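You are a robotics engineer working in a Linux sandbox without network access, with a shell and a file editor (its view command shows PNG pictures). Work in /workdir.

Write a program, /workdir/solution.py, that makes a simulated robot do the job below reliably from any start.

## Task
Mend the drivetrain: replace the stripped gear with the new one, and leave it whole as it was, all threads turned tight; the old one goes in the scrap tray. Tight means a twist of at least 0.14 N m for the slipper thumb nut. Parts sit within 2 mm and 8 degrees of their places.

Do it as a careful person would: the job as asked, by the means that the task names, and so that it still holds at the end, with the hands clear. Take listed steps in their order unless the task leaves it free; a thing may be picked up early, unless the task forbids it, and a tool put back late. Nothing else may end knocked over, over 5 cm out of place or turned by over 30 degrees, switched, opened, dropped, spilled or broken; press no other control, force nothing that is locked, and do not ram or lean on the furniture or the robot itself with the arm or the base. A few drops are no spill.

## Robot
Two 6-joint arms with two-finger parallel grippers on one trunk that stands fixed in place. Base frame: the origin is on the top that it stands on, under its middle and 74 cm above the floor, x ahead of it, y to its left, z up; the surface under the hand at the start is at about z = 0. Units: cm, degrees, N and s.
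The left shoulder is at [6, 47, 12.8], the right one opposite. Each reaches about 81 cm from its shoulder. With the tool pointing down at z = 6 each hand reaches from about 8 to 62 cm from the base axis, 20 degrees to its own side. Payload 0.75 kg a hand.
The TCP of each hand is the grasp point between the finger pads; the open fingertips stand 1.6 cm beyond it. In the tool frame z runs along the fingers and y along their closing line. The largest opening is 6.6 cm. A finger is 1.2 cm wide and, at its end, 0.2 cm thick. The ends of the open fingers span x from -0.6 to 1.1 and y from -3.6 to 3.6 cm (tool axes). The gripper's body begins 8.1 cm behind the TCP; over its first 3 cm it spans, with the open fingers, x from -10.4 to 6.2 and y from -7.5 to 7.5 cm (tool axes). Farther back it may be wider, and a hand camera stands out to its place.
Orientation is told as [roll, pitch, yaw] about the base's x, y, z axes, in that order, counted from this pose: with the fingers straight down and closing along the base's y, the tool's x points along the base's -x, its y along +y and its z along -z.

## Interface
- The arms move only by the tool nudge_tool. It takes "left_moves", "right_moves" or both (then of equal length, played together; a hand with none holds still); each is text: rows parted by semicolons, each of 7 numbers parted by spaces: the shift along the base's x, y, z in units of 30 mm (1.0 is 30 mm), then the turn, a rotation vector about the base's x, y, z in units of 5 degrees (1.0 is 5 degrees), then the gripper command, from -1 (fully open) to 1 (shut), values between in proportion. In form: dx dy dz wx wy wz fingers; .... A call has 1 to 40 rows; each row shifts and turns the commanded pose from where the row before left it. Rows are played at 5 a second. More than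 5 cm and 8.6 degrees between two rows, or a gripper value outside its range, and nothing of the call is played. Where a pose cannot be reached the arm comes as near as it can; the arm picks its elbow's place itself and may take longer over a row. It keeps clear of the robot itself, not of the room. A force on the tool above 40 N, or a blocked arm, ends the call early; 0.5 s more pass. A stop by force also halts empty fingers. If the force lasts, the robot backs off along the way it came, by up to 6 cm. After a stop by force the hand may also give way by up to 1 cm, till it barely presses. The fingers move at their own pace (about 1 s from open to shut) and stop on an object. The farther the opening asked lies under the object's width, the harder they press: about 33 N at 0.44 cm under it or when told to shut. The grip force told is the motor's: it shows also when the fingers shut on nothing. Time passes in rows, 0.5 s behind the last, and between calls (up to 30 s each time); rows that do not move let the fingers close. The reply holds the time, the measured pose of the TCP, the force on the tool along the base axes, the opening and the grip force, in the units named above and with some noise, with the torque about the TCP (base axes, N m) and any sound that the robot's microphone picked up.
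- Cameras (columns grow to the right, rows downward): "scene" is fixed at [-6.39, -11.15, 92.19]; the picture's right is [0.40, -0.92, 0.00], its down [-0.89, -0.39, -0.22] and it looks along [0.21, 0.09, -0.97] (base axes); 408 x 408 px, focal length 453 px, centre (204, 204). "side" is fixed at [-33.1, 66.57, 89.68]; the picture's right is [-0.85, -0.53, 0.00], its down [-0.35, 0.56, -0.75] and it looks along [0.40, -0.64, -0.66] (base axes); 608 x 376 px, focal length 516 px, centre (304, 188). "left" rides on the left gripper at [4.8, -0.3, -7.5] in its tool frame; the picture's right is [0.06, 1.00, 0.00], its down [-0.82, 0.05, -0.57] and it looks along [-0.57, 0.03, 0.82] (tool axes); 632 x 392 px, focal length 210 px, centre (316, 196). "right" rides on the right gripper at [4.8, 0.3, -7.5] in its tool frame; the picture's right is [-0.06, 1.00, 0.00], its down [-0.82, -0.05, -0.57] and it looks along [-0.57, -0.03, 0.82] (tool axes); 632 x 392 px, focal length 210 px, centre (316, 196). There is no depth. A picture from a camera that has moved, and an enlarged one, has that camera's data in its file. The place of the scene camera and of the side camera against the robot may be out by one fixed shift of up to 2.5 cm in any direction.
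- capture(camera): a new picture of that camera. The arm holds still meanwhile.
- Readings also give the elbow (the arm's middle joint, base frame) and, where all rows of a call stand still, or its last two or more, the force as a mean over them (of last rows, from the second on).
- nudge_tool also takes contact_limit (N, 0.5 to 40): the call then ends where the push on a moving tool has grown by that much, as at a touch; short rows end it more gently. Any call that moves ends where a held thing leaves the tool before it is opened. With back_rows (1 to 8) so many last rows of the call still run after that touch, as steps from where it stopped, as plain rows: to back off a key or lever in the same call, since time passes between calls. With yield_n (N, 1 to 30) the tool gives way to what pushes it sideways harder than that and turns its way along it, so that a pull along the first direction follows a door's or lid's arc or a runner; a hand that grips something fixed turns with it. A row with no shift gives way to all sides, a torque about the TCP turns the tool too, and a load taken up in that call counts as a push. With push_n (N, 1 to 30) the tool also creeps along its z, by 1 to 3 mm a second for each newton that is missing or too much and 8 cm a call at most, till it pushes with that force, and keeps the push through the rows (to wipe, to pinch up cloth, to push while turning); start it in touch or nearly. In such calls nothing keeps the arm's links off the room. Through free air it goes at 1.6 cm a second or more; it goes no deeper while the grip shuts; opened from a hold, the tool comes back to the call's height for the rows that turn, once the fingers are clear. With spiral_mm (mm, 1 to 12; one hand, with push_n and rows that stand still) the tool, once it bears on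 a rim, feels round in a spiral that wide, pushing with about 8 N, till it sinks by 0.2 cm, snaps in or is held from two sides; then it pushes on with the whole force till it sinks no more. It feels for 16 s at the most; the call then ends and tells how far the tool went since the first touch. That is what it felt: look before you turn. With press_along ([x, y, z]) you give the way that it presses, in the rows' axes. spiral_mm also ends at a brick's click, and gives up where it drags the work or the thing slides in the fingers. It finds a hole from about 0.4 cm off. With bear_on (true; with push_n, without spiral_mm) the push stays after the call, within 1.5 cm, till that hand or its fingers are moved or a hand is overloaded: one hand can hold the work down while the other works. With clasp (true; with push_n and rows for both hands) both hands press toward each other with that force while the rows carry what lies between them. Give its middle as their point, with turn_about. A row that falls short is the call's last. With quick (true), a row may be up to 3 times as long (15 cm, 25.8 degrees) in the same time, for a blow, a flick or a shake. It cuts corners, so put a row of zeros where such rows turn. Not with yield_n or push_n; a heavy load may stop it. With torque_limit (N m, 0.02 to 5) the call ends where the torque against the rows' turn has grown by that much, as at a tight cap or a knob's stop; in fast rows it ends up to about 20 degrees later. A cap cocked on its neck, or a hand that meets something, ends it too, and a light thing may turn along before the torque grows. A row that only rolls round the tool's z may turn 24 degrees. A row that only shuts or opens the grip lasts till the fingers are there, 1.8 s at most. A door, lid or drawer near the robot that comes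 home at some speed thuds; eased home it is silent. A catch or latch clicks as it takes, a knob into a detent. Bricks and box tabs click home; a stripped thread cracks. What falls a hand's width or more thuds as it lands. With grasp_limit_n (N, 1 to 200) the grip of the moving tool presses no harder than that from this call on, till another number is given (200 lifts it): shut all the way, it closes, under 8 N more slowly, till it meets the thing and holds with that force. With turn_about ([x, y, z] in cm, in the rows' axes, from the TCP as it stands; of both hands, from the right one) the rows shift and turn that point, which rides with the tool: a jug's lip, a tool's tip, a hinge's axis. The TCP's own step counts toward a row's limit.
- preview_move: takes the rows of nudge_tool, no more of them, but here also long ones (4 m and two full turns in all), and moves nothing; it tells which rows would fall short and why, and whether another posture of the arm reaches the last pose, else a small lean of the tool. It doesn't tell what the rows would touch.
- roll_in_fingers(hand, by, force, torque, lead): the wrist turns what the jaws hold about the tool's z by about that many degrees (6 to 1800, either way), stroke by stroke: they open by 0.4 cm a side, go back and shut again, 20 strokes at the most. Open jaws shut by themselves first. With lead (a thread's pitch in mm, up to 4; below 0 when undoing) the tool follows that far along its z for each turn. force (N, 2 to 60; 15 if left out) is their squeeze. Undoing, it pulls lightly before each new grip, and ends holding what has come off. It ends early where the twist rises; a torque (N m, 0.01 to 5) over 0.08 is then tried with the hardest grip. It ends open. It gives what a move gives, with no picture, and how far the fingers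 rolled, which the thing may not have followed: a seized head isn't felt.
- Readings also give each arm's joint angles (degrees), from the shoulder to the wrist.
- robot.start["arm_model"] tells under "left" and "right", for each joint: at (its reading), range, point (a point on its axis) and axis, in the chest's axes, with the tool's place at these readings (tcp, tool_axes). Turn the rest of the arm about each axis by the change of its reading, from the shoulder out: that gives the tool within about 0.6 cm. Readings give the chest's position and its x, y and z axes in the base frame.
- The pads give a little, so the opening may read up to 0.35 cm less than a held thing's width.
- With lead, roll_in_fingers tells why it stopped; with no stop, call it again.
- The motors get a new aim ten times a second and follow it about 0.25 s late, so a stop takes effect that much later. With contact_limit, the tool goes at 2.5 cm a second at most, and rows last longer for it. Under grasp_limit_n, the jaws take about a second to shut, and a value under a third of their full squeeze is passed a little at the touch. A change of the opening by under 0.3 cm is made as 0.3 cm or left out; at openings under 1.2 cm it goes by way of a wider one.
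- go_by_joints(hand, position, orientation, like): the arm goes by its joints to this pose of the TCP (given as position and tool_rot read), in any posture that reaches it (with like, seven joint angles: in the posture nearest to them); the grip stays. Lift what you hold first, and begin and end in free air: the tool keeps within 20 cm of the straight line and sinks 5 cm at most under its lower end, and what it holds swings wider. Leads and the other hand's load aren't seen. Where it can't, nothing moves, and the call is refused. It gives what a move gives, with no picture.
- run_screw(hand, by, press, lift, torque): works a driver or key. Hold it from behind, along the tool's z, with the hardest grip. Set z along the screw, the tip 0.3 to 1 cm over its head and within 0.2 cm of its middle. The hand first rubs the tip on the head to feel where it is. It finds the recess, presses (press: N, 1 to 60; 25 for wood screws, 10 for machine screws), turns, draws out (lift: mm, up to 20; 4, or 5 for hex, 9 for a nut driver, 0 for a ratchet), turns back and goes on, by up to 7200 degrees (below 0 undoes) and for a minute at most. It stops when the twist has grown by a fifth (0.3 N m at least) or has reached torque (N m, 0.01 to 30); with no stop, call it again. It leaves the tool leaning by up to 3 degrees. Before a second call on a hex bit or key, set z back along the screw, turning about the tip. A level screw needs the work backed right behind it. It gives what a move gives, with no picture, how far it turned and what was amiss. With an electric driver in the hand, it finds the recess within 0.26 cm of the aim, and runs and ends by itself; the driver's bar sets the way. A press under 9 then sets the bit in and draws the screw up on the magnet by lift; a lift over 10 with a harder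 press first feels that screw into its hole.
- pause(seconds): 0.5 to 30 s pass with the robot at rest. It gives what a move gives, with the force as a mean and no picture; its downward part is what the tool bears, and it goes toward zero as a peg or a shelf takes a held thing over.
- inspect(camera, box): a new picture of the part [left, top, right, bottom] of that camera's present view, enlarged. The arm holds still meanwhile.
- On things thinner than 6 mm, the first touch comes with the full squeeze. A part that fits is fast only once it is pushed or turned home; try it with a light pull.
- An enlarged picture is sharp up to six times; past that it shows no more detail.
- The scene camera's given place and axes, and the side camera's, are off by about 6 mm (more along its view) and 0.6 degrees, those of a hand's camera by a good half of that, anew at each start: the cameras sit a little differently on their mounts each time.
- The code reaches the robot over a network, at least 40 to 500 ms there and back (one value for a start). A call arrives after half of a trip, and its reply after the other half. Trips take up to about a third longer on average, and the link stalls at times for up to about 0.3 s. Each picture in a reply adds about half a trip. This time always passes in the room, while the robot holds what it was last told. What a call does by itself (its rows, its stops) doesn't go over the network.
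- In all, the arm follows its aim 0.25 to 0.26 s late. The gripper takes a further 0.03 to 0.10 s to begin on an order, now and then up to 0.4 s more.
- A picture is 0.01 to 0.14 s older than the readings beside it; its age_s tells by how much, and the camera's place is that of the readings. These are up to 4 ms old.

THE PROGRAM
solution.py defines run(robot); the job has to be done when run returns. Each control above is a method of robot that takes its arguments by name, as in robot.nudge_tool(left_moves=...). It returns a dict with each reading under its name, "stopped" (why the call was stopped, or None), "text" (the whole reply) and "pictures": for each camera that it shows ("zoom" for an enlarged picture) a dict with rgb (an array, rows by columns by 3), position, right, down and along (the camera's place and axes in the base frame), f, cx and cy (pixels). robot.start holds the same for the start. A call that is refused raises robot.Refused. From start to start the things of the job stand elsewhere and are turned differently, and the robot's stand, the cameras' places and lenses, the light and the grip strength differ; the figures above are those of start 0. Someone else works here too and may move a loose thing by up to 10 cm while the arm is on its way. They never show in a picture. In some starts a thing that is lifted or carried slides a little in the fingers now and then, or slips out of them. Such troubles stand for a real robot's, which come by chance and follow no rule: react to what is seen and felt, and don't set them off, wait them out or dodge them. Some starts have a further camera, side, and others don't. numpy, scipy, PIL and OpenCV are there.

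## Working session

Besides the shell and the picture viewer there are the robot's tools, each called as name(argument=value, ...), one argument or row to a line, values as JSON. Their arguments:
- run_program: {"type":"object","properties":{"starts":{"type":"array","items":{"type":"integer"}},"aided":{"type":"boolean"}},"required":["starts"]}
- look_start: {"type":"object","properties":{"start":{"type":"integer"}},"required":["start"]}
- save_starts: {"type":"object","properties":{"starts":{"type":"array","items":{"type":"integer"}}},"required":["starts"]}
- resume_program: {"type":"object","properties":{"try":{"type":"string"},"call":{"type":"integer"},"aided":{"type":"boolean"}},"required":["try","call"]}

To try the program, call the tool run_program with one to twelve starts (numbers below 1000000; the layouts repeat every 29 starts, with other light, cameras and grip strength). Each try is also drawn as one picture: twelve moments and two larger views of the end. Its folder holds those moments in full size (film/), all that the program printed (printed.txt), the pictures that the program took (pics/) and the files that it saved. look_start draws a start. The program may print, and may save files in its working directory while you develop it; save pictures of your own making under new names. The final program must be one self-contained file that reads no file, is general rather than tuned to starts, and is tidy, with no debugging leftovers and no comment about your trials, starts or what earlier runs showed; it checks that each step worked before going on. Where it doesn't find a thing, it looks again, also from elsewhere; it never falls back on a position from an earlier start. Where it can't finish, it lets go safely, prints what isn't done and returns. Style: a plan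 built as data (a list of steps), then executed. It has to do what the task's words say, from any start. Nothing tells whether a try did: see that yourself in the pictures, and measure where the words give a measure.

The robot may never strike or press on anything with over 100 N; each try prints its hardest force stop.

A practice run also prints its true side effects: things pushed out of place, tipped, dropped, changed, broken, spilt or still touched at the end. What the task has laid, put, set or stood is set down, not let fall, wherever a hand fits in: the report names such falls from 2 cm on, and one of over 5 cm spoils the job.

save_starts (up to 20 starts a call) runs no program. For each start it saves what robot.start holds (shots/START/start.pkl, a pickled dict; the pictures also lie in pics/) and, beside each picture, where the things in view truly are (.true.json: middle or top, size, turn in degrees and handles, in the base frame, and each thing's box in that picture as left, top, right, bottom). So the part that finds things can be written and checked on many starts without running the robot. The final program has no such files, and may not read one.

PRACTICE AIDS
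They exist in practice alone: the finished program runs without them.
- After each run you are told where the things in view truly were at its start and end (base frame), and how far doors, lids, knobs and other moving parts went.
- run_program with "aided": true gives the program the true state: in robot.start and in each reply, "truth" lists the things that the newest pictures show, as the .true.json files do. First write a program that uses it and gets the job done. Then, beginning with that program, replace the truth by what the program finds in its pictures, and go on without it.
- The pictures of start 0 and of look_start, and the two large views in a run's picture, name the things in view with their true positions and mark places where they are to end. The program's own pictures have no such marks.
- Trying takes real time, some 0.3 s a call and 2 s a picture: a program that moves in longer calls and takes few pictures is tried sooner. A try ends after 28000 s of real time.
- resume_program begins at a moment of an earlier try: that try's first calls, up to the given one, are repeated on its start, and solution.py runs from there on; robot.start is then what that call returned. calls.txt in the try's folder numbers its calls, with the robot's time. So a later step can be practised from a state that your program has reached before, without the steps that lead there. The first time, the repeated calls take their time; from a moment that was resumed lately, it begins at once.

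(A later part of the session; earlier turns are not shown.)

```bash
cd /workdir; grep -H LEAFLET runs/033_start*/printed.txt | cut -c1-120; echo; sed -n '/===== fit_new_gear/,$p' runs/033_start7/printed.txt | grep -vE "  go|stroke|see .* motor" | cut -c1-170 | head -60
```

```text
===== fit_new_gear c269 t435 
c270 t437 rise 2.97 l [16.154 -7.062 13.583] yaw 57.6 lean 27.3 J1 73.3 F [ 0. -2. -6.] Mz 0.09 gap 6.59 
c273 t444 gap r [ 22.096 -31.56   22.49 ] yaw 0.5 lean -0.8 J1 47.0 F [-1. -2. -1.] Mz -0.04 gap 4.16 
  see v058 r nut [ 24.27 -38.15  -0.37] lean [-0.8  1.1] yaw -24.6 share 1.00 58 tilt [ 3.5 -0. ]
  see v059 r nut [ 24.11 -38.05  -0.12] lean [-0.9  1.7] yaw -24.7 share 1.00 67 tilt [ 3.5 -0. ]
  see v060 r nut [ 24.1  -38.02  -0.1 ] lean [-0.8  1.5] yaw -24.7 share 1.00 64 tilt [3.5 0. ]
  see v061 r nut [ 24.11 -38.01  -0.09] lean [-0.2  1.3] yaw -24.8 share 1.00 64 tilt [3.5 0. ]
c283 t455 gap r [ 24.004 -38.066   0.61 ] yaw -19.9 lean 20.6 J1 17.1 F [ 1. -0.  5.] Mz -0.06 gap 1.96 sli[24.1, -37.7, 0.7] y-134 t0
  grasp nut [ 0.08  0.09 -0.7 ] lean [-0.6  1.1] yaw -4.9 gap 1.96
c284 t456 rise 1.50 r [ 24.263 -38.08    2.324] yaw -20.2 lean 19.5 J1 17.0 F [ 1. -0. -7.] Mz -0.01 gap 1.96 sli[24.3, -37.7, 2.4] y-134 t1
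  load v062 nut [ 0.05 -0.03 -0.7 ] lean [-0.7  0.3] yaw -5.1 share 1.00 64 gap 1.96 sli[24.4, -37.7, 2.5] y-134 t1
c286 t459 rise 11.18 r [ 24.393 -38.087  13.345] yaw -20.1 lean 19.4 J1 16.7 F [ 1.  1. -6.] Mz -0.08 gap 1.96 sli[24.4, -37.6, 13.5] y-133 t1
  load v064 nut [ 0.02 -0.03 -0.69] lean [-1.7  3.4] yaw -5.1 share 1.00 64 gap 1.96 sli[16.3, -6.9, 13.0] y-83 t2
  load v065 nut [ 0.06 -0.01 -0.7 ] lean [0.1 0.3] yaw -5.1 share 1.00 64 gap 1.96 sli[16.8, -6.0, 10.5] y-82 t1
  load v067 nut [ 0.06 -0.01 -0.7 ] lean [0.1 0.3] yaw -5.1 share 1.00 64 gap 1.96 sli[16.7, -6.0, 10.2] y-83 t2
c296 t470 step -0.15 r [17.003 -6.151  9.776] yaw 30.0 lean 19.5 J1 70.1 F [ 5. 16. -0.] Mz 0.1 gap 1.96 sli[16.7, -6.0, 10.1] y-83 t1
c297 t471 step -0.15 r [17.005 -6.065  9.544] yaw 29.9 lean 19.5 J1 70.1 F [ 0. -0.  2.] Mz 0.01 gap 1.96 sli[16.7, -5.9, 9.8] y-83 t2
c298 t472 step -0.15 r [17.007 -6.085  9.463] yaw 29.7 lean 19.5 J1 70.1 F [2. 2. 5.] Mz -0.02 gap 1.96 sli[16.7, -6.0, 9.7] y-83 t0
c299 t473 step -0.15 r [17.007 -6.085  9.463] yaw 29.7 lean 19.5 J1 70.1 F [-0. -1.  7.] Mz 0.04 gap 1.96 
c300 t474 step -0.15 r [17.007 -6.075  9.463] yaw 29.7 lean 19.5 J1 70.1 F [-2. -5.  7.] Mz -0.04 gap 1.96 
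c301 t475 sank True in 6 r [17.    -6.076  9.473] yaw 29.8 lean 19.5 J1 70.2 F [ -4. -10.   2.] Mz -0.11 gap 1.96 
c302 t479 twist -120 r [16.874 -5.733  9.537] yaw -90.4 lean 19.5 J1 75.0 F [ 4. 15. -2.] Mz -0.02 gap 1.96 sli[16.7, -6.0, 9.6] y156 t0
c303 t480 gap r [16.877 -5.759  9.538] yaw -89.9 lean 19.5 J1 75.0 F [ 3. 12. -4.] Mz -0.02 gap 2.02 sli[16.7, -6.0, 9.7] y156 t0
c304 t482 rise 1.90 r [16.945 -6.032 10.538] yaw -89.9 lean 19.5 J1 74.8 F [ -0.   2. -13.] Mz -0.08 gap 2.03 
c305 t484 gap r [16.94  -6.024 10.578] yaw -89.8 lean 19.5 J1 74.9 F [ 2.  9. -9.] Mz 0.04 gap 1.94 
  !! c306 stopped in row 9 (right hand): the held thing left the tool; the commanded pose is now the measured one None []
c306 t487 twist 120 r [17.096 -5.904 11.218] yaw -30.4 lean 19.5 J1 68.3 F [0. 0. 1.] Mz -0.07 gap 0.0 sli[16.7, -6.0, 9.7] y-161 t0
Trying to start the nut on its thread: the nut has slipped from the fingers.
c308 t490 gap r [16.938 -6.074 10.383] yaw -30.7 lean 19.6 J1 67.1 F [2. 0. 4.] Mz -0.03 gap 4.0 sli[16.7, -6.0, 9.7] y-162 t0
c309 t491 rise 3.12 r [16.992 -6.032 13.493] yaw -30.8 lean 19.5 J1 67.1 F [ 0.  2. -6.] Mz -0.11 gap 4.0 
  see v071 r nut WIDE [16.98 -6.11  8.04] lean [-0.1  0. ] yaw -0.0 share 1.00 64 tilt [1.8 2.4]
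  SEEN nut on motor unit [0.058 0.007 8.554]
c313 t494 gap r [16.99  -6.033 13.63 ] yaw -30.7 lean 19.0 J1 67.1 F [ 1.  3. -5.] Mz -0.04 gap 4.0 
c324 t508 gap r [17.001 -6.074  9.118] yaw 30.0 lean 20.3 J1 70.2 F [ -4. -10.   0.] Mz -0.07 gap 2.05 
  grasp nut [ 0.07 -0.01 -0.45] lean [-0. -0.] yaw -120.0 gap 2.05
c325 t512 twist -120 r [16.873 -5.836  9.182] yaw -90.3 lean 20.3 J1 74.5 F [ 5. 19. -3.] Mz -0.02 gap 1.98 sli[16.7, -6.0, 9.6] y68 t0
c326 t513 gap r [16.872 -5.877  9.202] yaw -90.3 lean 20.3 J1 74.8 F [ 4. 16. -3.] Mz -0.06 gap 2.02 sli[16.7, -6.0, 9.6] y66 t0
c327 t516 rise 1.90 r [16.912 -6.297 10.322] yaw -90.1 lean 20.3 J1 74.5 F [  2.   2. -13.] Mz -0.05 gap 2.03 new[16.7, -5.9, 8.0] y-91 t0
c328 t517 gap r [16.912 -6.287 10.352] yaw -90.1 lean 20.3 J1 74.5 F [  1.   5. -13.] Mz 0.06 gap 1.96 
  !! c329 stopped in row 15 (right hand): the held thing left the tool; the commanded pose is now the measured one None []
c329 t521 twist 120 r [16.988 -5.914 11.137] yaw 12.5 lean 20.3 J1 69.0 F [-1. -2. -0.] Mz -0.01 gap 0.07 sli[16.7, -6.0, 9.6] y147 t0 new[16.7, -5.9, 8.0] y-90 t0
Trying to start the nut on its thread: the nut has slipped from the fingers.
c331 t524 gap r [16.964 -6.222 10.299] yaw 12.1 lean 20.3 J1 68.1 F [ 0. -0.  2.] Mz -0.13 gap 3.98 
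c332 t526 rise 3.20 r [17.014 -6.234 13.559] yaw 11.7 lean 20.4 J1 68.0 F [ 0.  2. -5.] Mz -0.06 gap 3.98 
  see v076 r nut WIDE [17.06 -6.09  8.1 ] lean [ 0. -0.] yaw 0.1 share 1.00 66 tilt [1.9 2.8]
  SEEN nut on motor unit [0.004 0.015 8.551]
c336 t529 gap r [17.026 -6.191 13.678] yaw 11.7 lean 20.3 J1 68.0 F [ 2.  2. -5.] Mz -0.05 gap 3.98 
c343 t537 gap r [16.936 -6.146  9.186] yaw 30.1 lean 19.9 J1 70.2 F [-0.  0.  6.] Mz -0.02 gap 1.98 sli[16.7, -6.0, 9.6] y146 t0
  grasp nut [ 0.13 -0.04 -0.57] lean [-0. -0.] yaw -120.0 gap 1.98
c344 t541 twist -120 r [16.886 -5.66   9.281] yaw -90.3 lean 19.9 J1 74.6 F [ 4. 22. -6.] Mz 0.03 gap 1.96 sli[16.7, -6.0, 9.6] y23 t0 new[16.7, -6.0, 8.0] y-91 t0
c345 t542 gap r [16.904 -5.844  9.33 ] yaw -90.1 lean 19.9 J1 74.8 F [ 4. 15. -4.] Mz 0.03 gap 2.02 sli[16.8, -6.0, 9.6] y22 t0 new[16.8, -6.0, 8.0] y-91 t0
c346 t544 rise 1.90 r [16.973 -6.253 10.281] yaw -90.1 lean 19.9 J1 74.4 F [  0.   2. -14.] Mz -0.04 gap 2.03 sli[16.8, -6.0, 9.6] y21 t0
c347 t546 gap r [16.988 -6.183 10.441] yaw -90.1 lean 19.9 J1 74.6 F [  2.   8. -10.] Mz 0.03 gap 1.96 
  !! c348 stopped in row 13 (right hand): the held thing left the tool; the commanded pose is now the measured one None []
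c348 t549 twist 120 r [17.156 -5.899 11.233] yaw -6.4 lean 19.9 J1 67.9 F [-1.  0.  0.] Mz 0.03 gap 0.0 sli[16.8, -6.0, 9.6] y87 t0
Trying to start the nut on its thread: the nut has slipped from the fingers.
c350 t552 gap r [16.975 -6.148 10.228] yaw -7.6 lean 20.2 J1 66.8 F [1. 0. 3.] Mz -0.08 gap 4.0 sli[16.8, -6.0, 9.6] y85 t0
c351 t554 rise 3.27 r [16.972 -6.145 13.488] yaw -7.1 lean 20.3 J1 66.8 F [ 1.  2. -5.] Mz -0.06 gap 4.0 
  see v081 r nut WIDE [17.05 -6.17  7.99] lean [-0. -0.] yaw -0.1 share 1.00 66 tilt [2.  2.6]
  SEEN nut on motor unit [0.025 0.018 8.497]
```

```bash
cd /workdir; sed -n '/===== fit_new_gear/,$p' runs/033_start8/printed.txt | grep -vE "  go|stroke|see .* motor" | cut -c1-190 | head -90
```

```text
===== fit_new_gear c311 t427 
c312 t429 rise 2.28 l [16.188  1.673 13.501] yaw -20.8 lean 19.2 J1 72.4 F [-0.  0. -7.] Mz 0.04 gap 6.58 
c315 t434 gap r [ 22.142 -31.76   22.43 ] yaw 0.7 lean -0.1 J1 46.4 F [2. 1. 1.] Mz -0.02 gap 4.08 
  see v064 r nut [ 24.15 -40.08  -0.74] lean [-0.6  0.8] yaw -15.1 share 1.00 80 tilt [3.8 1.5]
  see v066 r nut WIDE NONE tilt [3.8 1.5]
c321 t440 rise 9.40 r [ 24.253 -40.084  13.607] yaw -19.9 lean 27.8 J1 9.6 F [ 0. -0. -6.] Mz -0.01 gap 4.08 sli[22.6, -47.8, 0.7] y-70 t0
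  see v068 r nut WIDE NONE tilt [1. 4.]
  see v070 r nut WIDE NONE tilt [1.9 3.7]
  see v072 r nut WIDE NONE tilt [1.8 3.7]
  see v074 r nut WIDE [ 23.28 -47.69   0.45] lean [ 0.  -0.1] yaw 9.3 share 1.00 49 tilt [3.1 2.8]
  see v076 r nut WIDE [ 22.41 -48.5    0.3 ] lean [-0. -0.] yaw 2.2 share 1.00 65 tilt [4.1 0.4]
  see v077 r nut [ 22.32 -48.53  -0.26] lean [-0.3 -0.3] yaw -3.4 share 1.00 80 tilt [4.1 0.3]
  see v078 r nut [ 22.26 -48.52  -0.25] lean [-0.6 -0.4] yaw -3.4 share 1.00 80 tilt [4.1 0.3]
  see v079 r nut [ 22.27 -48.54  -0.19] lean [-0.6 -0.8] yaw -3.4 share 1.00 80 tilt [4.1 0.3]
c345 t461 gap r [ 22.146 -48.47    0.374] yaw -20.1 lean 28.5 J1 -8.2 F [ 1. -1.  2.] Mz -0.08 gap 2.11 sli[22.5, -47.9, 0.7] y-70 t0
  grasp nut [ 0.15 -0.02 -0.56] lean [-0.3 -1. ] yaw 16.7 gap 2.11
c346 t462 rise 1.50 r [ 22.534 -48.633   1.974] yaw -20.0 lean 29.5 J1 -8.3 F [-1.  1. -8.] Mz -0.06 gap 2.11 sli[22.9, -48.0, 2.3] y-70 t1
  load v080 nut [ 0.12 -0.04 -0.6 ] lean [-0.8 -2. ] yaw 16.7 share 1.00 80 gap 2.11 
c348 t464 rise 11.53 r [ 22.934 -48.446  13.154] yaw -20.0 lean 29.5 J1 -7.7 F [ 0. -0. -6.] Mz 0.02 gap 2.11 sli[23.3, -47.8, 13.5] y-68 t1
  load v082 nut [ 0.1  -0.05 -0.62] lean [-1.5  0.5] yaw 16.7 share 1.00 80 gap 2.09 sli[16.4, 1.6, 14.3] y-49 t1
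  load v083 nut [ 0.1  -0.04 -0.62] lean [-0.1 -0.3] yaw 16.7 share 1.00 80 gap 2.09 sli[15.1, 1.9, 10.8] y-50 t2
  load v085 nut [ 0.1  -0.04 -0.62] lean [-0.3 -0.1] yaw 16.7 share 1.00 80 gap 2.09 sli[15.3, 1.7, 10.6] y-50 t2
  load v087 nut [ 0.1  -0.04 -0.61] lean [-0.2 -0.1] yaw 16.7 share 1.00 80 gap 2.09 sli[15.3, 1.8, 10.3] y-50 t2
c363 t478 step -0.15 r [15.124  2.058  8.759] yaw 4.9 lean 29.0 J1 70.0 F [ 4. 12. -3.] Mz -0.08 gap 2.09 sli[15.3, 1.7, 9.8] y-50 t2
c364 t479 step -0.15 r [15.112  2.101  8.781] yaw 5.4 lean 29.0 J1 70.0 F [-1. -2.  3.] Mz 0.13 gap 2.09 sli[15.3, 1.7, 9.8] y-49 t3
c365 t480 step -0.15 r [15.127  2.079  8.713] yaw 5.4 lean 29.0 J1 69.9 F [-1. -3.  3.] Mz -0.03 gap 2.1 sli[15.3, 1.7, 9.7] y-50 t0
c366 t481 step -0.13 r [15.127  2.079  8.713] yaw 5.4 lean 29.0 J1 69.9 F [ -4. -14.   5.] Mz -0.13 gap 2.1 
c367 t481 sank True in 5 r [15.133  2.086  8.71 ] yaw 5.5 lean 29.0 J1 70.0 F [ -6. -18.   1.] Mz -0.15 gap 2.09 
c368 t484 twist -70 r [14.963  2.28   9.171] yaw -65.1 lean 29.0 J1 74.8 F [ 4. 10.  4.] Mz 0.11 gap 2.1 sli[15.3, 1.7, 9.7] y-122 t0
c369 t485 gap r [14.95   2.282  9.171] yaw -65.2 lean 29.0 J1 74.9 F [2. 7. 1.] Mz 0.07 gap 2.15 sli[15.3, 1.7, 9.7] y-123 t0
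c370 t487 rise 1.90 r [15.026  2.188 10.1  ] yaw -64.5 lean 29.0 J1 74.9 F [-2.  0. -9.] Mz -0.05 gap 2.05 sli[15.3, 1.7, 9.7] y-134 t0
c371 t488 gap r [15.01   2.229 10.2  ] yaw -64.7 lean 29.0 J1 75.0 F [ -1.   1. -12.] Mz -0.08 gap 1.96 
c372 t491 twist 70 r [15.238  2.14   9.757] yaw 4.0 lean 29.0 J1 70.4 F [ -8. -22. -10.] Mz -0.12 gap 1.96 sli[15.3, 1.7, 9.7] y-64 t0
  load v089 nut [-0.01  0.01 -1.44] lean [ 0.2 -0.2] yaw 19.2 share 0.80 64 gap 1.94 mot[16.2, 0.4, 4.5] y-59 t0
  !! c382 stopped in row 3 (right hand): the held thing left the tool; the commanded pose is now the measured one None []
Trying to start the nut on its thread: the nut has slipped from the fingers.
c383 t501 gap r [14.616  2.59  11.074] yaw 4.3 lean 29.4 J1 70.3 F [0. 0. 0.] Mz -0.03 gap 4.0 sli[15.3, 1.7, 9.7] y-65 t0 new[15.3, 1.7, 8.0] y-57 t0
c384 t503 rise 2.43 r [14.697  2.634 13.404] yaw 4.3 lean 29.5 J1 70.3 F [-2. -5. -7.] Mz -0.1 gap 4.0 
  see v093 r nut WIDE [15.21  2.18  7.54] lean [-0.1  0. ] yaw -4.4 share 1.00 80 tilt [0.8 4.1]
  SEEN nut on motor unit [ 0.035 -0.003  8.564]
c388 t505 gap r [14.709  2.655 13.502] yaw 4.3 lean 29.3 J1 70.3 F [ 4. 11.  0.] Mz 0.12 gap 4.0 
c398 t513 gap r [15.362  2.184  8.708] yaw 9.7 lean 27.9 J1 70.8 F [ -7. -19.   0.] Mz -0.09 gap 1.98 sli[15.3, 1.7, 9.7] y-61 t0
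  grasp nut [-0.12  0.03 -0.68] lean [-0. -0.] yaw -67.8 gap 1.98
c399 t516 twist -75 r [15.098  2.071  9.102] yaw -64.6 lean 27.9 J1 74.1 F [3. 8. 3.] Mz 0.07 gap 1.98 sli[15.3, 1.7, 9.7] y-135 t0
c400 t517 gap r [15.086  2.094  9.102] yaw -64.8 lean 27.9 J1 74.3 F [-0.  5. -1.] Mz -0.11 gap 2.02 
c401 t519 rise 1.90 r [15.186  1.898  9.821] yaw -64.8 lean 27.9 J1 74.3 F [  0.  -0. -14.] Mz -0.1 gap 2.03 sli[15.3, 1.7, 9.7] y-134 t0
c402 t520 gap r [15.186  1.898  9.851] yaw -64.8 lean 27.9 J1 74.3 F [ -0.   3. -16.] Mz -0.13 gap 1.97 
c403 t523 twist 75 r [15.549  2.243  9.52 ] yaw 8.9 lean 27.9 J1 71.0 F [ -6. -19. -13.] Mz -0.19 gap 1.97 mot[16.2, 0.3, 4.5] y-59 t0 sli[15.3, 1.7, 9.7] y-60 t0
  load v096 nut [-0.32 -0.01 -1.51] lean [-0.   0.5] yaw -75.8 share 0.86 69 gap 1.97 mot[16.0, 0.3, 4.5] y-58 t0 sli[15.2, 1.6, 9.7] y-59 t0 new[15.2, 1.7, 8.0] y-56 t0
  !! c410 stopped in row 3 (right hand): the held thing left the tool; the commanded pose is now the measured one None []
Trying to start the nut on its thread: the nut has slipped from the fingers.
c411 t531 gap r [15.235  2.426 12.459] yaw 8.9 lean 28.0 J1 70.6 F [-3. -9. -2.] Mz -0.11 gap 4.0 sli[15.2, 1.6, 9.7] y-58 t0
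c412 t532 rise 1.04 r [15.233  2.412 13.33 ] yaw 8.9 lean 28.1 J1 70.6 F [-1. -3. -6.] Mz -0.09 gap 4.0 
  see v100 r nut WIDE [15.02  2.15  7.57] lean [-0. -0.] yaw -0.6 share 1.00 80 tilt [0.8 4.1]
  SEEN nut on motor unit [ 0.043 -0.019  8.541]
c416 t534 gap r [15.257  2.427 13.478] yaw 8.8 lean 27.8 J1 70.6 F [-1. -2. -6.] Mz -0.11 gap 4.0 
c424 t540 gap r [15.024  2.064  8.747] yaw 10.1 lean 27.8 J1 71.1 F [2. 4. 5.] Mz 0.1 gap 1.97 
  grasp nut [ 0.03  0.04 -0.74] lean [0. 0.] yaw -67.0 gap 1.97
c425 t543 twist -75 r [14.854  2.096  9.169] yaw -65.0 lean 27.8 J1 74.6 F [ 3. 10.  4.] Mz 0.09 gap 1.97 sli[15.2, 1.6, 9.7] y-134 t0
c426 t544 gap r [14.848  2.112  9.161] yaw -65.0 lean 27.8 J1 74.7 F [ 3. 11.  3.] Mz 0.03 gap 2.02 
c427 t546 rise 1.90 r [14.991  1.924  9.839] yaw -64.8 lean 27.8 J1 74.7 F [ -1.  -2. -12.] Mz -0.13 gap 2.03 
c428 t547 gap r [14.991  1.924  9.859] yaw -64.7 lean 27.8 J1 74.7 F [ -1.  -1. -15.] Mz -0.09 gap 1.97 
c429 t550 twist 75 r [15.298  2.151  9.485] yaw 9.0 lean 27.8 J1 71.4 F [ -8. -20. -13.] Mz -0.15 gap 1.97 sli[15.2, 1.6, 9.7] y-60 t0
  !! c431 stopped in row 2 (right hand): the force on the tool passed its limit at 40 N (the readings are from after the stop); the commanded pose is now the measured one None []
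  load v103 nut [-0.19 -0.01 -1.56] lean [-0.3  0.5] yaw -79.4 share 0.81 65 gap 1.93 mot[15.7, 0.1, 4.5] y-55 t0 sli[14.8, 1.5, 9.7] y-59 t0 new[14.8, 1.5, 8.0] y-54 t0
  !! c439 stopped in row 2 (right hand): the held thing left the tool; the commanded pose is now the measured one None []
Trying to start the nut on its thread: the nut has slipped from the fingers.
c440 t562 gap r [14.726  2.204 11.625] yaw 9.3 lean 27.5 J1 71.4 F [-2. -7. -2.] Mz -0.13 gap 4.0 
c441 t563 rise 1.88 r [14.725  2.37  13.715] yaw 9.3 lean 27.5 J1 71.4 F [-1. -5. -4.] Mz -0.06 gap 4.0 
  see v107 r nut WIDE [14.65  1.97  7.64] lean [-0.1  0. ] yaw -2.7 share 1.00 80 tilt [0.7 4.1]
  SEEN nut on motor unit [ 0.044 -0.007  8.583]
c445 t565 gap r [14.729  2.382 13.742] yaw 9.2 lean 27.3 J1 71.4 F [ 2.  7. -0.] Mz 0.06 gap 4.0 
c457 t575 gap r [14.774  1.958  8.752] yaw 15.2 lean 23.6 J1 73.1 F [-0. -1.  2.] Mz -0.05 gap 2.02 sli[14.8, 1.5, 9.7] y-58 t0
  grasp nut [-0.08  0.04 -0.65] lean [-0.  0.] yaw -69.8 gap 2.02
c458 t578 twist -70 r [14.58   1.872  9.02 ] yaw -55.5 lean 23.6 J1 74.7 F [ 4. 13.  1.] Mz 0.07 gap 1.97 sli[14.8, 1.5, 9.7] y-126 t0
c459 t579 gap r [14.572  1.883  9.02 ] yaw -55.5 lean 23.6 J1 74.8 F [ 1.  6. -3.] Mz -0.04 gap 2.02 
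c460 t581 rise 1.90 r [14.764  1.698  9.742] yaw -55.3 lean 23.6 J1 74.7 F [  1.   0. -14.] Mz -0.1 gap 2.03 sli[14.8, 1.5, 9.7] y-125 t0
c461 t582 gap r [14.753  1.688  9.772] yaw -55.2 lean 23.6 J1 74.7 F [ -1.   2. -17.] Mz -0.13 gap 1.97 
c462 t584 twist 70 r [14.955  1.977  9.589] yaw 14.2 lean 23.6 J1 73.2 F [ -6. -20. -17.] Mz -0.19 gap 1.98 mot[15.6, 0.1, 4.5] y-55 t0 sli[14.7, 1.4, 9.7] y-55 t0 new[14.7, 1.4, 8.0] y-54 t
  load v110 nut [-0.29 -0.02 -1.43] lean [-0.   0.1] yaw -64.1 share 0.86 69 gap 1.98 mot[15.5, 0.1, 4.5] y-54 t0 sli[14.6, 1.4, 9.7] y-54 t0 new[14.6, 1.4, 8.0] y-53 t0
  !! c468 stopped in row 3 (right hand): the held thing left the tool; the commanded pose is now the measured one None []
Trying to start the nut on its thread: the nut has slipped from the fingers.
c469 t591 gap r [14.578  2.162 12.191] yaw 14.4 lean 23.4 J1 73.1 F [-3. -7. -3.] Mz -0.08 gap 4.0 mot[15.4, 0.0, 4.5] y-53 t0 sli[14.4, 1.3, 9.7] y-54 t0 new[14.4, 1.3, 8.0] y-52 t0
c470 t592 rise 1.31 r [14.621  2.256 13.73 ] yaw 14.5 lean 23.2 J1 73.1 F [-3. -8. -6.] Mz -0.04 gap 4.0 
GAVE UP start the nut on its thread
===== trouble c470 t592 
..............................................................................................................................................................................................
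```

```bash
cd /workdir && wc -l src/*.py && cat src/10_geometry.py src/20_shapes.py src/30_vision.py
```

```text
   83 src/10_geometry.py
  108 src/20_shapes.py
  161 src/30_vision.py
  123 src/35_things.py
  220 src/40_hand.py
  188 src/50_handling.py
  328 src/60_job.py
   47 src/70_plan.py
 1258 total
"""Mend the drivetrain: nut off, stripped gear to the scrap tray, new gear on, nut on and tight.

The arm's readings are millimetres and degrees off, so every grasp and every fit is steered by the
hand's own camera: outline models of the parts are fitted to its pictures, and the camera's seat on
the hand is found from the fingertips.  Units are cm, degrees and N; poses are 4 x 4 matrices.
"""
from collections import namedtuple
from itertools import groupby

import cv2
import numpy as np
from scipy.ndimage import gaussian_filter1d
from scipy.spatial.transform import Rotation

inv, norm = np.linalg.inv, np.linalg.norm


class Trouble(Exception):
    """A step did not work."""


# ---------------------------------------------------------------------------------------- geometry

DOWN = np.diag([-1.0, 1.0, -1.0])  # tool axes with the fingers straight down, at zero yaw
PINCH = np.array([0.0, 0.0, 1.1])  # the point between the pads where parts are held, in tool axes
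UP = np.array([0.0, 0.0, 1.0])


def pose(rotation=np.eye(3), place=(0, 0, 0)):
    result = np.eye(4)
    result[:3, :3], result[:3, 3] = rotation, place
    return result


def turn(vector):
    return Rotation.from_rotvec(np.array(vector, float), degrees=True).as_matrix()


def turn_vector(rotation):
    return Rotation.from_matrix(rotation).as_rotvec(degrees=True)


def upright(place, yaw=0.0):
    return pose(turn([0, 0, yaw]), place)


def reaching(place, yaw=0.0, lean=0.0):
    """The tool's pose with its pinch point at a place, leaning about the fingers' closing line."""
    rotation = turn([0, 0, yaw]) @ turn([0, lean, 0]) @ DOWN
    return pose(rotation, np.array(place) - rotation @ PINCH)


def shifted(frame, shift):
    return pose(frame[:3, :3], frame[:3, 3] + shift)


def apply(frame, points):
    return np.asarray(points, float) @ frame[:3, :3].T + frame[:3, 3]


def difference(goal, now):
    """The shift and the turn vector that lead from one pose to another."""
    return np.r_[goal[:3, 3] - now[:3, 3], turn_vector(goal[:3, :3] @ now[:3, :3].T)]


def yaw_of(frame):
    return float(np.degrees(np.arctan2(-frame[0, 1], frame[1, 1])))


def lean_of(frame):
    return float(np.degrees(np.arccos(min(1.0, abs(frame[2, 2])))))


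def levelling(frame):
    """The least rotation that stands the frame's z axis upright."""
    axis = np.cross(frame[:3, 2], [0, 0, 1])
    return turn(axis / max(norm(axis), 1e-9) * np.degrees(np.arctan2(norm(axis), frame[2, 2])))


def wrapped(angle, period=360.0):
    return (angle + period / 2) % period - period / 2


# ------------------------------------------------------------------------------ shapes of the parts

# A shape is a list of upright prisms.  Each has outline points with outward normals, a height range,
# and a measure of colour that falls on leaving it (None: the prism only hides what lies below it).
# "teeth" is the pitch of a toothed outline, below 0 where it follows the roots instead of the tips;
# "face" is "far" where only the far top edge shows well.
Prism = namedtuple("Prism", "xy normals low high colour teeth face", defaults=(0.0, "all"))


def tint(*mix):
    return lambda rgb, top: rgb @ np.float32(mix)


def opposite(colour):
    return lambda rgb, top: -colour(rgb, top)


def blue(rgb, top):
    return np.maximum(rgb @ np.float32([-0.8, -1.2, 2]), 0)


def like_top(rgb, top):
    return -norm(rgb - top, axis=-1)


RED, GREY_ON_RED, GREY_ON_WOOD, DARK = tint(1, -1.3, 0), tint(-1, 1.3, 0), tint(-1, -0.3, 0.6), tint(-1, 0, 0)


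def circle(radius, count, centre=(0, 0)):
    angles = np.arange(count) * 2 * np.pi / count
    normals = np.c_[np.cos(angles), np.sin(angles)]
    return normals * radius + centre, normals


def polygon(corners, spacing, margin=0.03):
    points, normals = [], []
    for a, b in zip(corners, np.roll(corners, -1, 0)):
        count = max(2, round(norm(b - a) / spacing))
        along = margin + (1 - 2 * margin) * (np.arange(count) + 0.5) / count
        points.append(a + along[:, None] * (b - a))
        normals.append(np.tile([b[1] - a[1], a[0] - b[0]] / norm(b - a), (count, 1)))
    return np.vstack(points), np.vstack(normals)


def rectangle(middle, length, width, spacing, radius=0.0):
    corners = []
    for k, (sx, sy) in enumerate([(1, 1), (-1, 1), (-1, -1), (1, -1)]):
        for angle in np.radians(90 * k + np.array([0, 30, 60, 90] if radius else [0])):
            corners.append((middle + sx * (length / 2 - radius) + radius * np.cos(angle),
                            sy * (width / 2 - radius) + radius * np.sin(angle)))
    return polygon(np.array(corners), spacing)


GEAR_RADIUS, GEAR_HEIGHT = 2.6, 1.0
NUT_RADIUS, NUT_HEIGHT = 1.09, 1.4
BASE_TOP, PLATE_TOP, GEAR_SEAT, BOSS_TOP, NUT_SEAT, STUD_TOP = 1.5, 7.0, 7.5, 8.4, 8.5, 9.1
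PINION_X = 3.25
PITCH, THREAD_TURNS = 0.08, 6.25
TRAY_FLOOR, TRAY_RIM = 0.4, 2.8
LEAFLET_WIDTH = 42.0

# The motor unit: origin on the bench under the shaft, x toward the pinion and a flat of the hub.
MOTOR_SHAPE = [
    Prism(*rectangle(0.505, 10.2, 5.19, 0.25, 1.16), 6.79, PLATE_TOP, RED),
    Prism(*rectangle(1.62, 14.97, 9.96, 0.4), 0.05, 1.49, GREY_ON_WOOD),
    Prism(*rectangle(0.5, 10.6, 5.4, 2.0), BASE_TOP, 6.79, None),
    Prism(*circle(0.9, 12, (PINION_X, 0)), 7.1, 8.6, None),
    Prism(*circle(GEAR_RADIUS, 24), GEAR_SEAT, NUT_SEAT, None),
    Prism(*circle(NUT_RADIUS, 12), NUT_SEAT, NUT_SEAT + NUT_HEIGHT, None),
] + [Prism(*circle(0.28, 10, (x, side * y)), PLATE_TOP, PLATE_TOP + 0.05, GREY_ON_RED)
     for x, y in ((-3.6, 1.5), (4.0, 1.4)) for side in (-1, 1)]

# Loose things: origin in the middle of the underside; a gear's x points to a flat of its bore.
NUT_SHAPE = [
    Prism(*circle(NUT_RADIUS, 64), 0.0, NUT_HEIGHT, blue, 0.17, "far"),
    Prism(*circle(0.27, 16), NUT_HEIGHT, NUT_HEIGHT, opposite(blue)),
]
GEAR_SHAPE = [
    Prism(*circle(GEAR_RADIUS, 80), 0.0, GEAR_HEIGHT, like_top, 0.33, "far"),
    Prism(*polygon(circle(0.75, 12)[0][1::2], 0.13, 0.12), GEAR_HEIGHT, GEAR_HEIGHT, opposite(like_top)),
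]
STRIPPED_SHAPE = [Prism(*circle(2.4, 80), 0.0, GEAR_HEIGHT, like_top, -0.33, "far"), GEAR_SHAPE[1]]
TRAY_SHAPE = [Prism(*rectangle(0.0, 13.0, 12.0, 0.4, 0.9), 0.2, TRAY_RIM - 0.1, RED)]

# One finger at the widest opening, in tool axes, as the hand's camera sees its outline:
# outer edge, end, inner edge.
WIDEST, FINGERTIP = 6.6, 1.6
FINGER_EDGES = np.array([[(1.309, 4.206, -0.5), (0.835, 3.454, 1.6)],
                         [(0.835, 3.303, 1.6), (-0.153, 3.303, 1.6)],
                         [(-0.153, 3.303, 1.6), (-1.45, 3.621, -2.5)]])
FINGER_ROOT = np.array([(2.3, 6.4, -4.5), (-1.9, 3.3, -4.5), (-1.9, 6.4, -4.5)])

# What the hand must not run into: boxes in each thing's own axes, and points on the hand's hull.
Box = namedtuple("Box", "middle half_size")
LEAFLET_BOX = Box(pose(turn([0, 27, 0])) @ pose(place=(5, 0, 14.9)), (5, LEAFLET_WIDTH / 2, 14.9))
MOTOR_BOX = Box(pose(place=(0.5, 0, 4.5)), (5.3, 2.7, 4.5))
TRAY_BOX = Box(pose(place=(0, 0, 1.4)), (6.5, 6.0, 1.4))
HAND_HULL = np.array([(x, side * y, z) for side in (1, -1) for x, y, z in [
    (0.3, 3.0, 1.5), (-1.4, 4.5, -2.0), (1.6, 4.5, -2.0), (-1.9, 6.4, -4.5), (2.3, 6.4, -4.5), (0, 7.5, -8.1),
    (6.2, 2.0, -8.1), (-5.0, 5.0, -8.1), (-10.4, 3.0, -8.1), (-10.4, 3.0, -12.0)]])


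def distance_to(box, frame, points):
    """How far the nearest of some points is from a thing's box; below 0 inside it."""
    beyond = abs(apply(inv(frame @ box.middle), points)) - box.half_size
    return float((norm(np.maximum(beyond, 0), axis=-1) + np.minimum(beyond.max(-1), 0)).min())


# ------------------------------------------------------------------------------------------- vision

Fit = namedtuple("Fit", "pose share count")  # share of the visible outline that was met, and its points
MAP_CELL = 0.25


def told_camera(picture):
    axes = np.array([picture["right"], picture["down"], picture["along"]], float).T
    return pose(Rotation.from_matrix(axes).as_matrix(), picture["position"])


class View:
    """A picture, the pose of its camera, and the point clouds of bodies that block its view."""

    def __init__(self, picture, camera, blockers=()):
        self.rgb = np.asarray(picture["rgb"], np.float32)
        self.f, self.centre = float(picture["f"]), np.array([picture["cx"], picture["cy"]], float)
        self.camera, self.blockers = camera, list(blockers)

    def project(self, points):
        q = apply(inv(self.camera), points)
        return q[..., :2] / np.maximum(q[..., 2:], 0.1) * self.f + self.centre

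    def sample(self, pixels):
        flat = (pixels.reshape(len(pixels), -1, 2) - 0.5).astype(np.float32)
        values = cv2.remap(self.rgb, flat, None, cv2.INTER_LINEAR, borderMode=cv2.BORDER_REPLICATE)
        return values.reshape(pixels.shape[:-1] + (3,))

    def shows(self, pixels, blockers=(), margin=3):
        """Which pixels lie in the picture and clear of the blocking bodies."""
        height, width = self.rgb.shape[:2]
        mask = np.zeros((height, width), np.uint8)
        for cloud in self.blockers + list(blockers):
            hull = cv2.convexHull(np.clip(self.project(cloud), -9000, 9000).astype(np.int32))
            cv2.fillConvexPoly(mask, hull, 1)
            cv2.polylines(mask, [hull], True, 1, 2 * margin)
        u, v = pixels[..., 0], pixels[..., 1]
        inside = (u > margin) & (u < width - margin) & (v > margin) & (v < height - margin)
        return inside & (mask[np.clip(v, 0, height - 1).astype(int), np.clip(u, 0, width - 1).astype(int)] == 0)

    def from_above(self, middle, height, half_size):
        """The picture redrawn as a map of a level plane: colours, what is seen, and each cell's place."""
        steps = np.arange(-half_size, half_size + MAP_CELL / 2, MAP_CELL)
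        x, y = np.meshgrid(middle[0] + steps, middle[1] + steps)
        places = np.dstack([x, y, np.full(x.shape, height)])
        pixels = self.project(places)
        return self.sample(pixels), self.shows(pixels, margin=1), places


def cloud_of(prism, frame, widened=1.0):
    rings = [np.c_[prism.xy * widened, np.full(len(prism.xy), z)] for z in (prism.low, prism.high)]
    return apply(frame, np.vstack(rings))


def image_normals(view, points, tangents, outward):
    """Pixels of outline points, with the outline's unit tangent and outward normal in the picture."""
    pixels = view.project(points)
    along = view.project(points + 0.01 * tangents) - pixels
    along /= np.maximum(norm(along, axis=1, keepdims=True), 1e-9)
    across = np.c_[along[:, 1], -along[:, 0]]
    across *= np.sign(((view.project(points + 0.01 * outward) - pixels) * across).sum(1))[:, None]
    return pixels, along, across


def find_edges(view, pixels, along, across, colour, reach, teeth=0.0, own=None):
    """Searches across an outline for the steepest fall of a measure of colour."""
    offsets = np.arange(-reach - 2, reach + 2.01, 0.5)
    sideways = np.linspace(-1, 1, 9 if teeth else 3) * max(1.0, 0.55 * abs(teeth))
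    grid = (pixels[:, None, None] + offsets[None, :, None, None] * across[:, None, None]
            + sideways[None, None, :, None] * along[:, None, None])
    mix = colour(view.sample(grid), own)
    profile = mix.max(2) if teeth > 0 else mix.min(2) if teeth < 0 else mix.mean(2)
    fall = -gaussian_filter1d(profile, 1.5, axis=1, order=1)[:, 3:-3]
    best = fall.argmax(1)
    peak = np.clip(best, 1, fall.shape[1] - 2)
    a, b, c = (fall[np.arange(len(pixels)), peak + k] for k in (-1, 0, 1))
    offset = offsets[3:-3][peak] + 0.25 * (a - c) / np.minimum(a - 2 * b + c, -1e-6)
    return pixels + offset[:, None] * across, (best == peak) & (b > 2.0)


def match_outline(view, shape, frame, reach):
    """For the visible outline of a shape: its points, the edges found for them, the edges' normals."""
    eye = apply(inv(frame), view.camera[:3, 3])
    top = view.project(apply(frame, np.c_[0.65 * shape[0].xy, np.full(len(shape[0].xy), shape[0].high)]))
    own, matches = np.median(view.sample(top), 0), []
    for prism in shape:
        if prism.colour is None:
            continue
        near = ((eye[:2] - prism.xy) * prism.normals).sum(1) > 0
        points = np.c_[prism.xy, np.where(near, prism.low, prism.high)]
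        outward = np.c_[prism.normals, np.zeros(len(points))] @ frame[:3, :3].T
        pixels, along, across = image_normals(view, apply(frame, points), np.cross(frame[:3, 2], outward), outward)
        above = [cloud_of(other, frame) for other in shape
                 if other.low >= prism.high - 0.01 and other.high > other.low + 0.1]
        keep = view.shows(pixels, above) & ~(near & (prism.face == "far"))
        if keep.any():
            teeth = prism.teeth * view.f / norm(eye - points[0])
            edges, met = find_edges(view, pixels[keep], along[keep], across[keep], prism.colour, reach, teeth, own)
            matches.append((points[keep], edges, across[keep], met))
    return [np.concatenate(column) for column in zip(*matches)]


def solve_pose(view, frame, points, edges, normals, guess, doubt, scale):
    """Robust least squares on the distances to the edges, held to the guess within the given doubt."""
    pivot = points.mean(0)

    def moved(base, x):
        return base @ pose(place=pivot) @ pose(turn(x[3:]), x[:3]) @ pose(place=-pivot)

    def misses(candidate):
        return ((view.project(apply(candidate, points)) - edges) * normals).sum(1)

    stiffness = np.diag(1 / np.square(doubt))
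    for _ in range(6):
        miss = misses(frame)
        slope = np.array([(misses(moved(frame, 1e-3 * axis)) - miss) * 1e3 for axis in np.eye(6)]).T
        weighted = slope.T / (1 + (miss / scale) ** 2)
        drift = inv(guess) @ frame
        drift = np.r_[apply(drift, pivot) - pivot, turn_vector(drift[:3, :3])]
        frame = moved(frame, -np.linalg.solve(weighted @ slope + stiffness, weighted @ miss + stiffness @ drift))
    return frame, misses(frame)


def fit_shape(view, shape, guess, reach, doubt=(1, 1, 1, 4, 4, 10)):
    """Fits a shape to the picture's edges, from a guess that is up to reach (cm) off."""
    depth = norm(apply(guess, [0, 0, shape[0].high]) - view.camera[:3, 3])
    frame, pixels = guess, max(3.0, reach * view.f / depth)
    for pixels in list(np.geomspace(pixels, 3.0, 5)) + [3.0]:
        match = match_outline(view, shape, frame, pixels)
        if not match or match[3].sum() < 8:
            return Fit(guess, 0.0, 0)
        points, edges, normals, met = match
        frame, miss = solve_pose(view, frame, points[met], edges[met], normals[met], guess, doubt, pixels / 5)
    count = int((abs(miss) < max(1.2, 0.02 * view.f / depth)).sum())
    return Fit(frame, count / len(met), count)


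def fit_fingertips(view):
    """The tool's pose and the share of the open fingers' outline met, in a view given in tool axes."""
    points, tangents = [], []
    for side in (1, -1):
        for (a, b), ends in zip(FINGER_EDGES * [1, side, 1], ((0, 0.9), (0.15, 0.85), (0.05, 1))):
            points.append(a + np.linspace(*ends, 14)[:, None] * (b - a))
            tangents.append(np.tile(side * (b - a) / norm(b - a), (14, 1)))
    points, tangents = np.vstack(points), np.vstack(tangents)
    outward = np.cross(points - view.camera[:3, 3], tangents)
    pixels, along, across = image_normals(view, points, tangents, outward)
    steps = np.arange(-0.9, 0.91, 0.06)
    shifts = np.stack(np.meshgrid(steps, steps, np.arange(-1.4, 1.41, 0.2)), -1).reshape(-1, 3) @ view.camera[:3, :3].T
    pixels = view.project(points + shifts[:, None])
    step = np.log(view.sample(pixels + 1.5 * across)[..., 0] + 10) - np.log(view.sample(pixels - 1.5 * across)[..., 0] + 10)
    frame = pose(place=shifts[np.clip(step, 0, 0.4).mean(1).argmax()])
    for reach in (4, 3, 2):
        pixels, along, across = image_normals(view, apply(frame, points), tangents, outward)
        edges, met = find_edges(view, pixels, along, across, DARK, reach)
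        if met.sum() < 8:
            return Fit(np.eye(4), 0.0, 0)
        frame, miss = solve_pose(view, frame, points[met], edges[met], across[met], np.eye(4), (1, 1, 1, 0.1, 0.1, 0.1), 0.6)
    return Fit(frame, float((abs(miss) < 0.8).sum() / len(points)), int(met.sum()))
```

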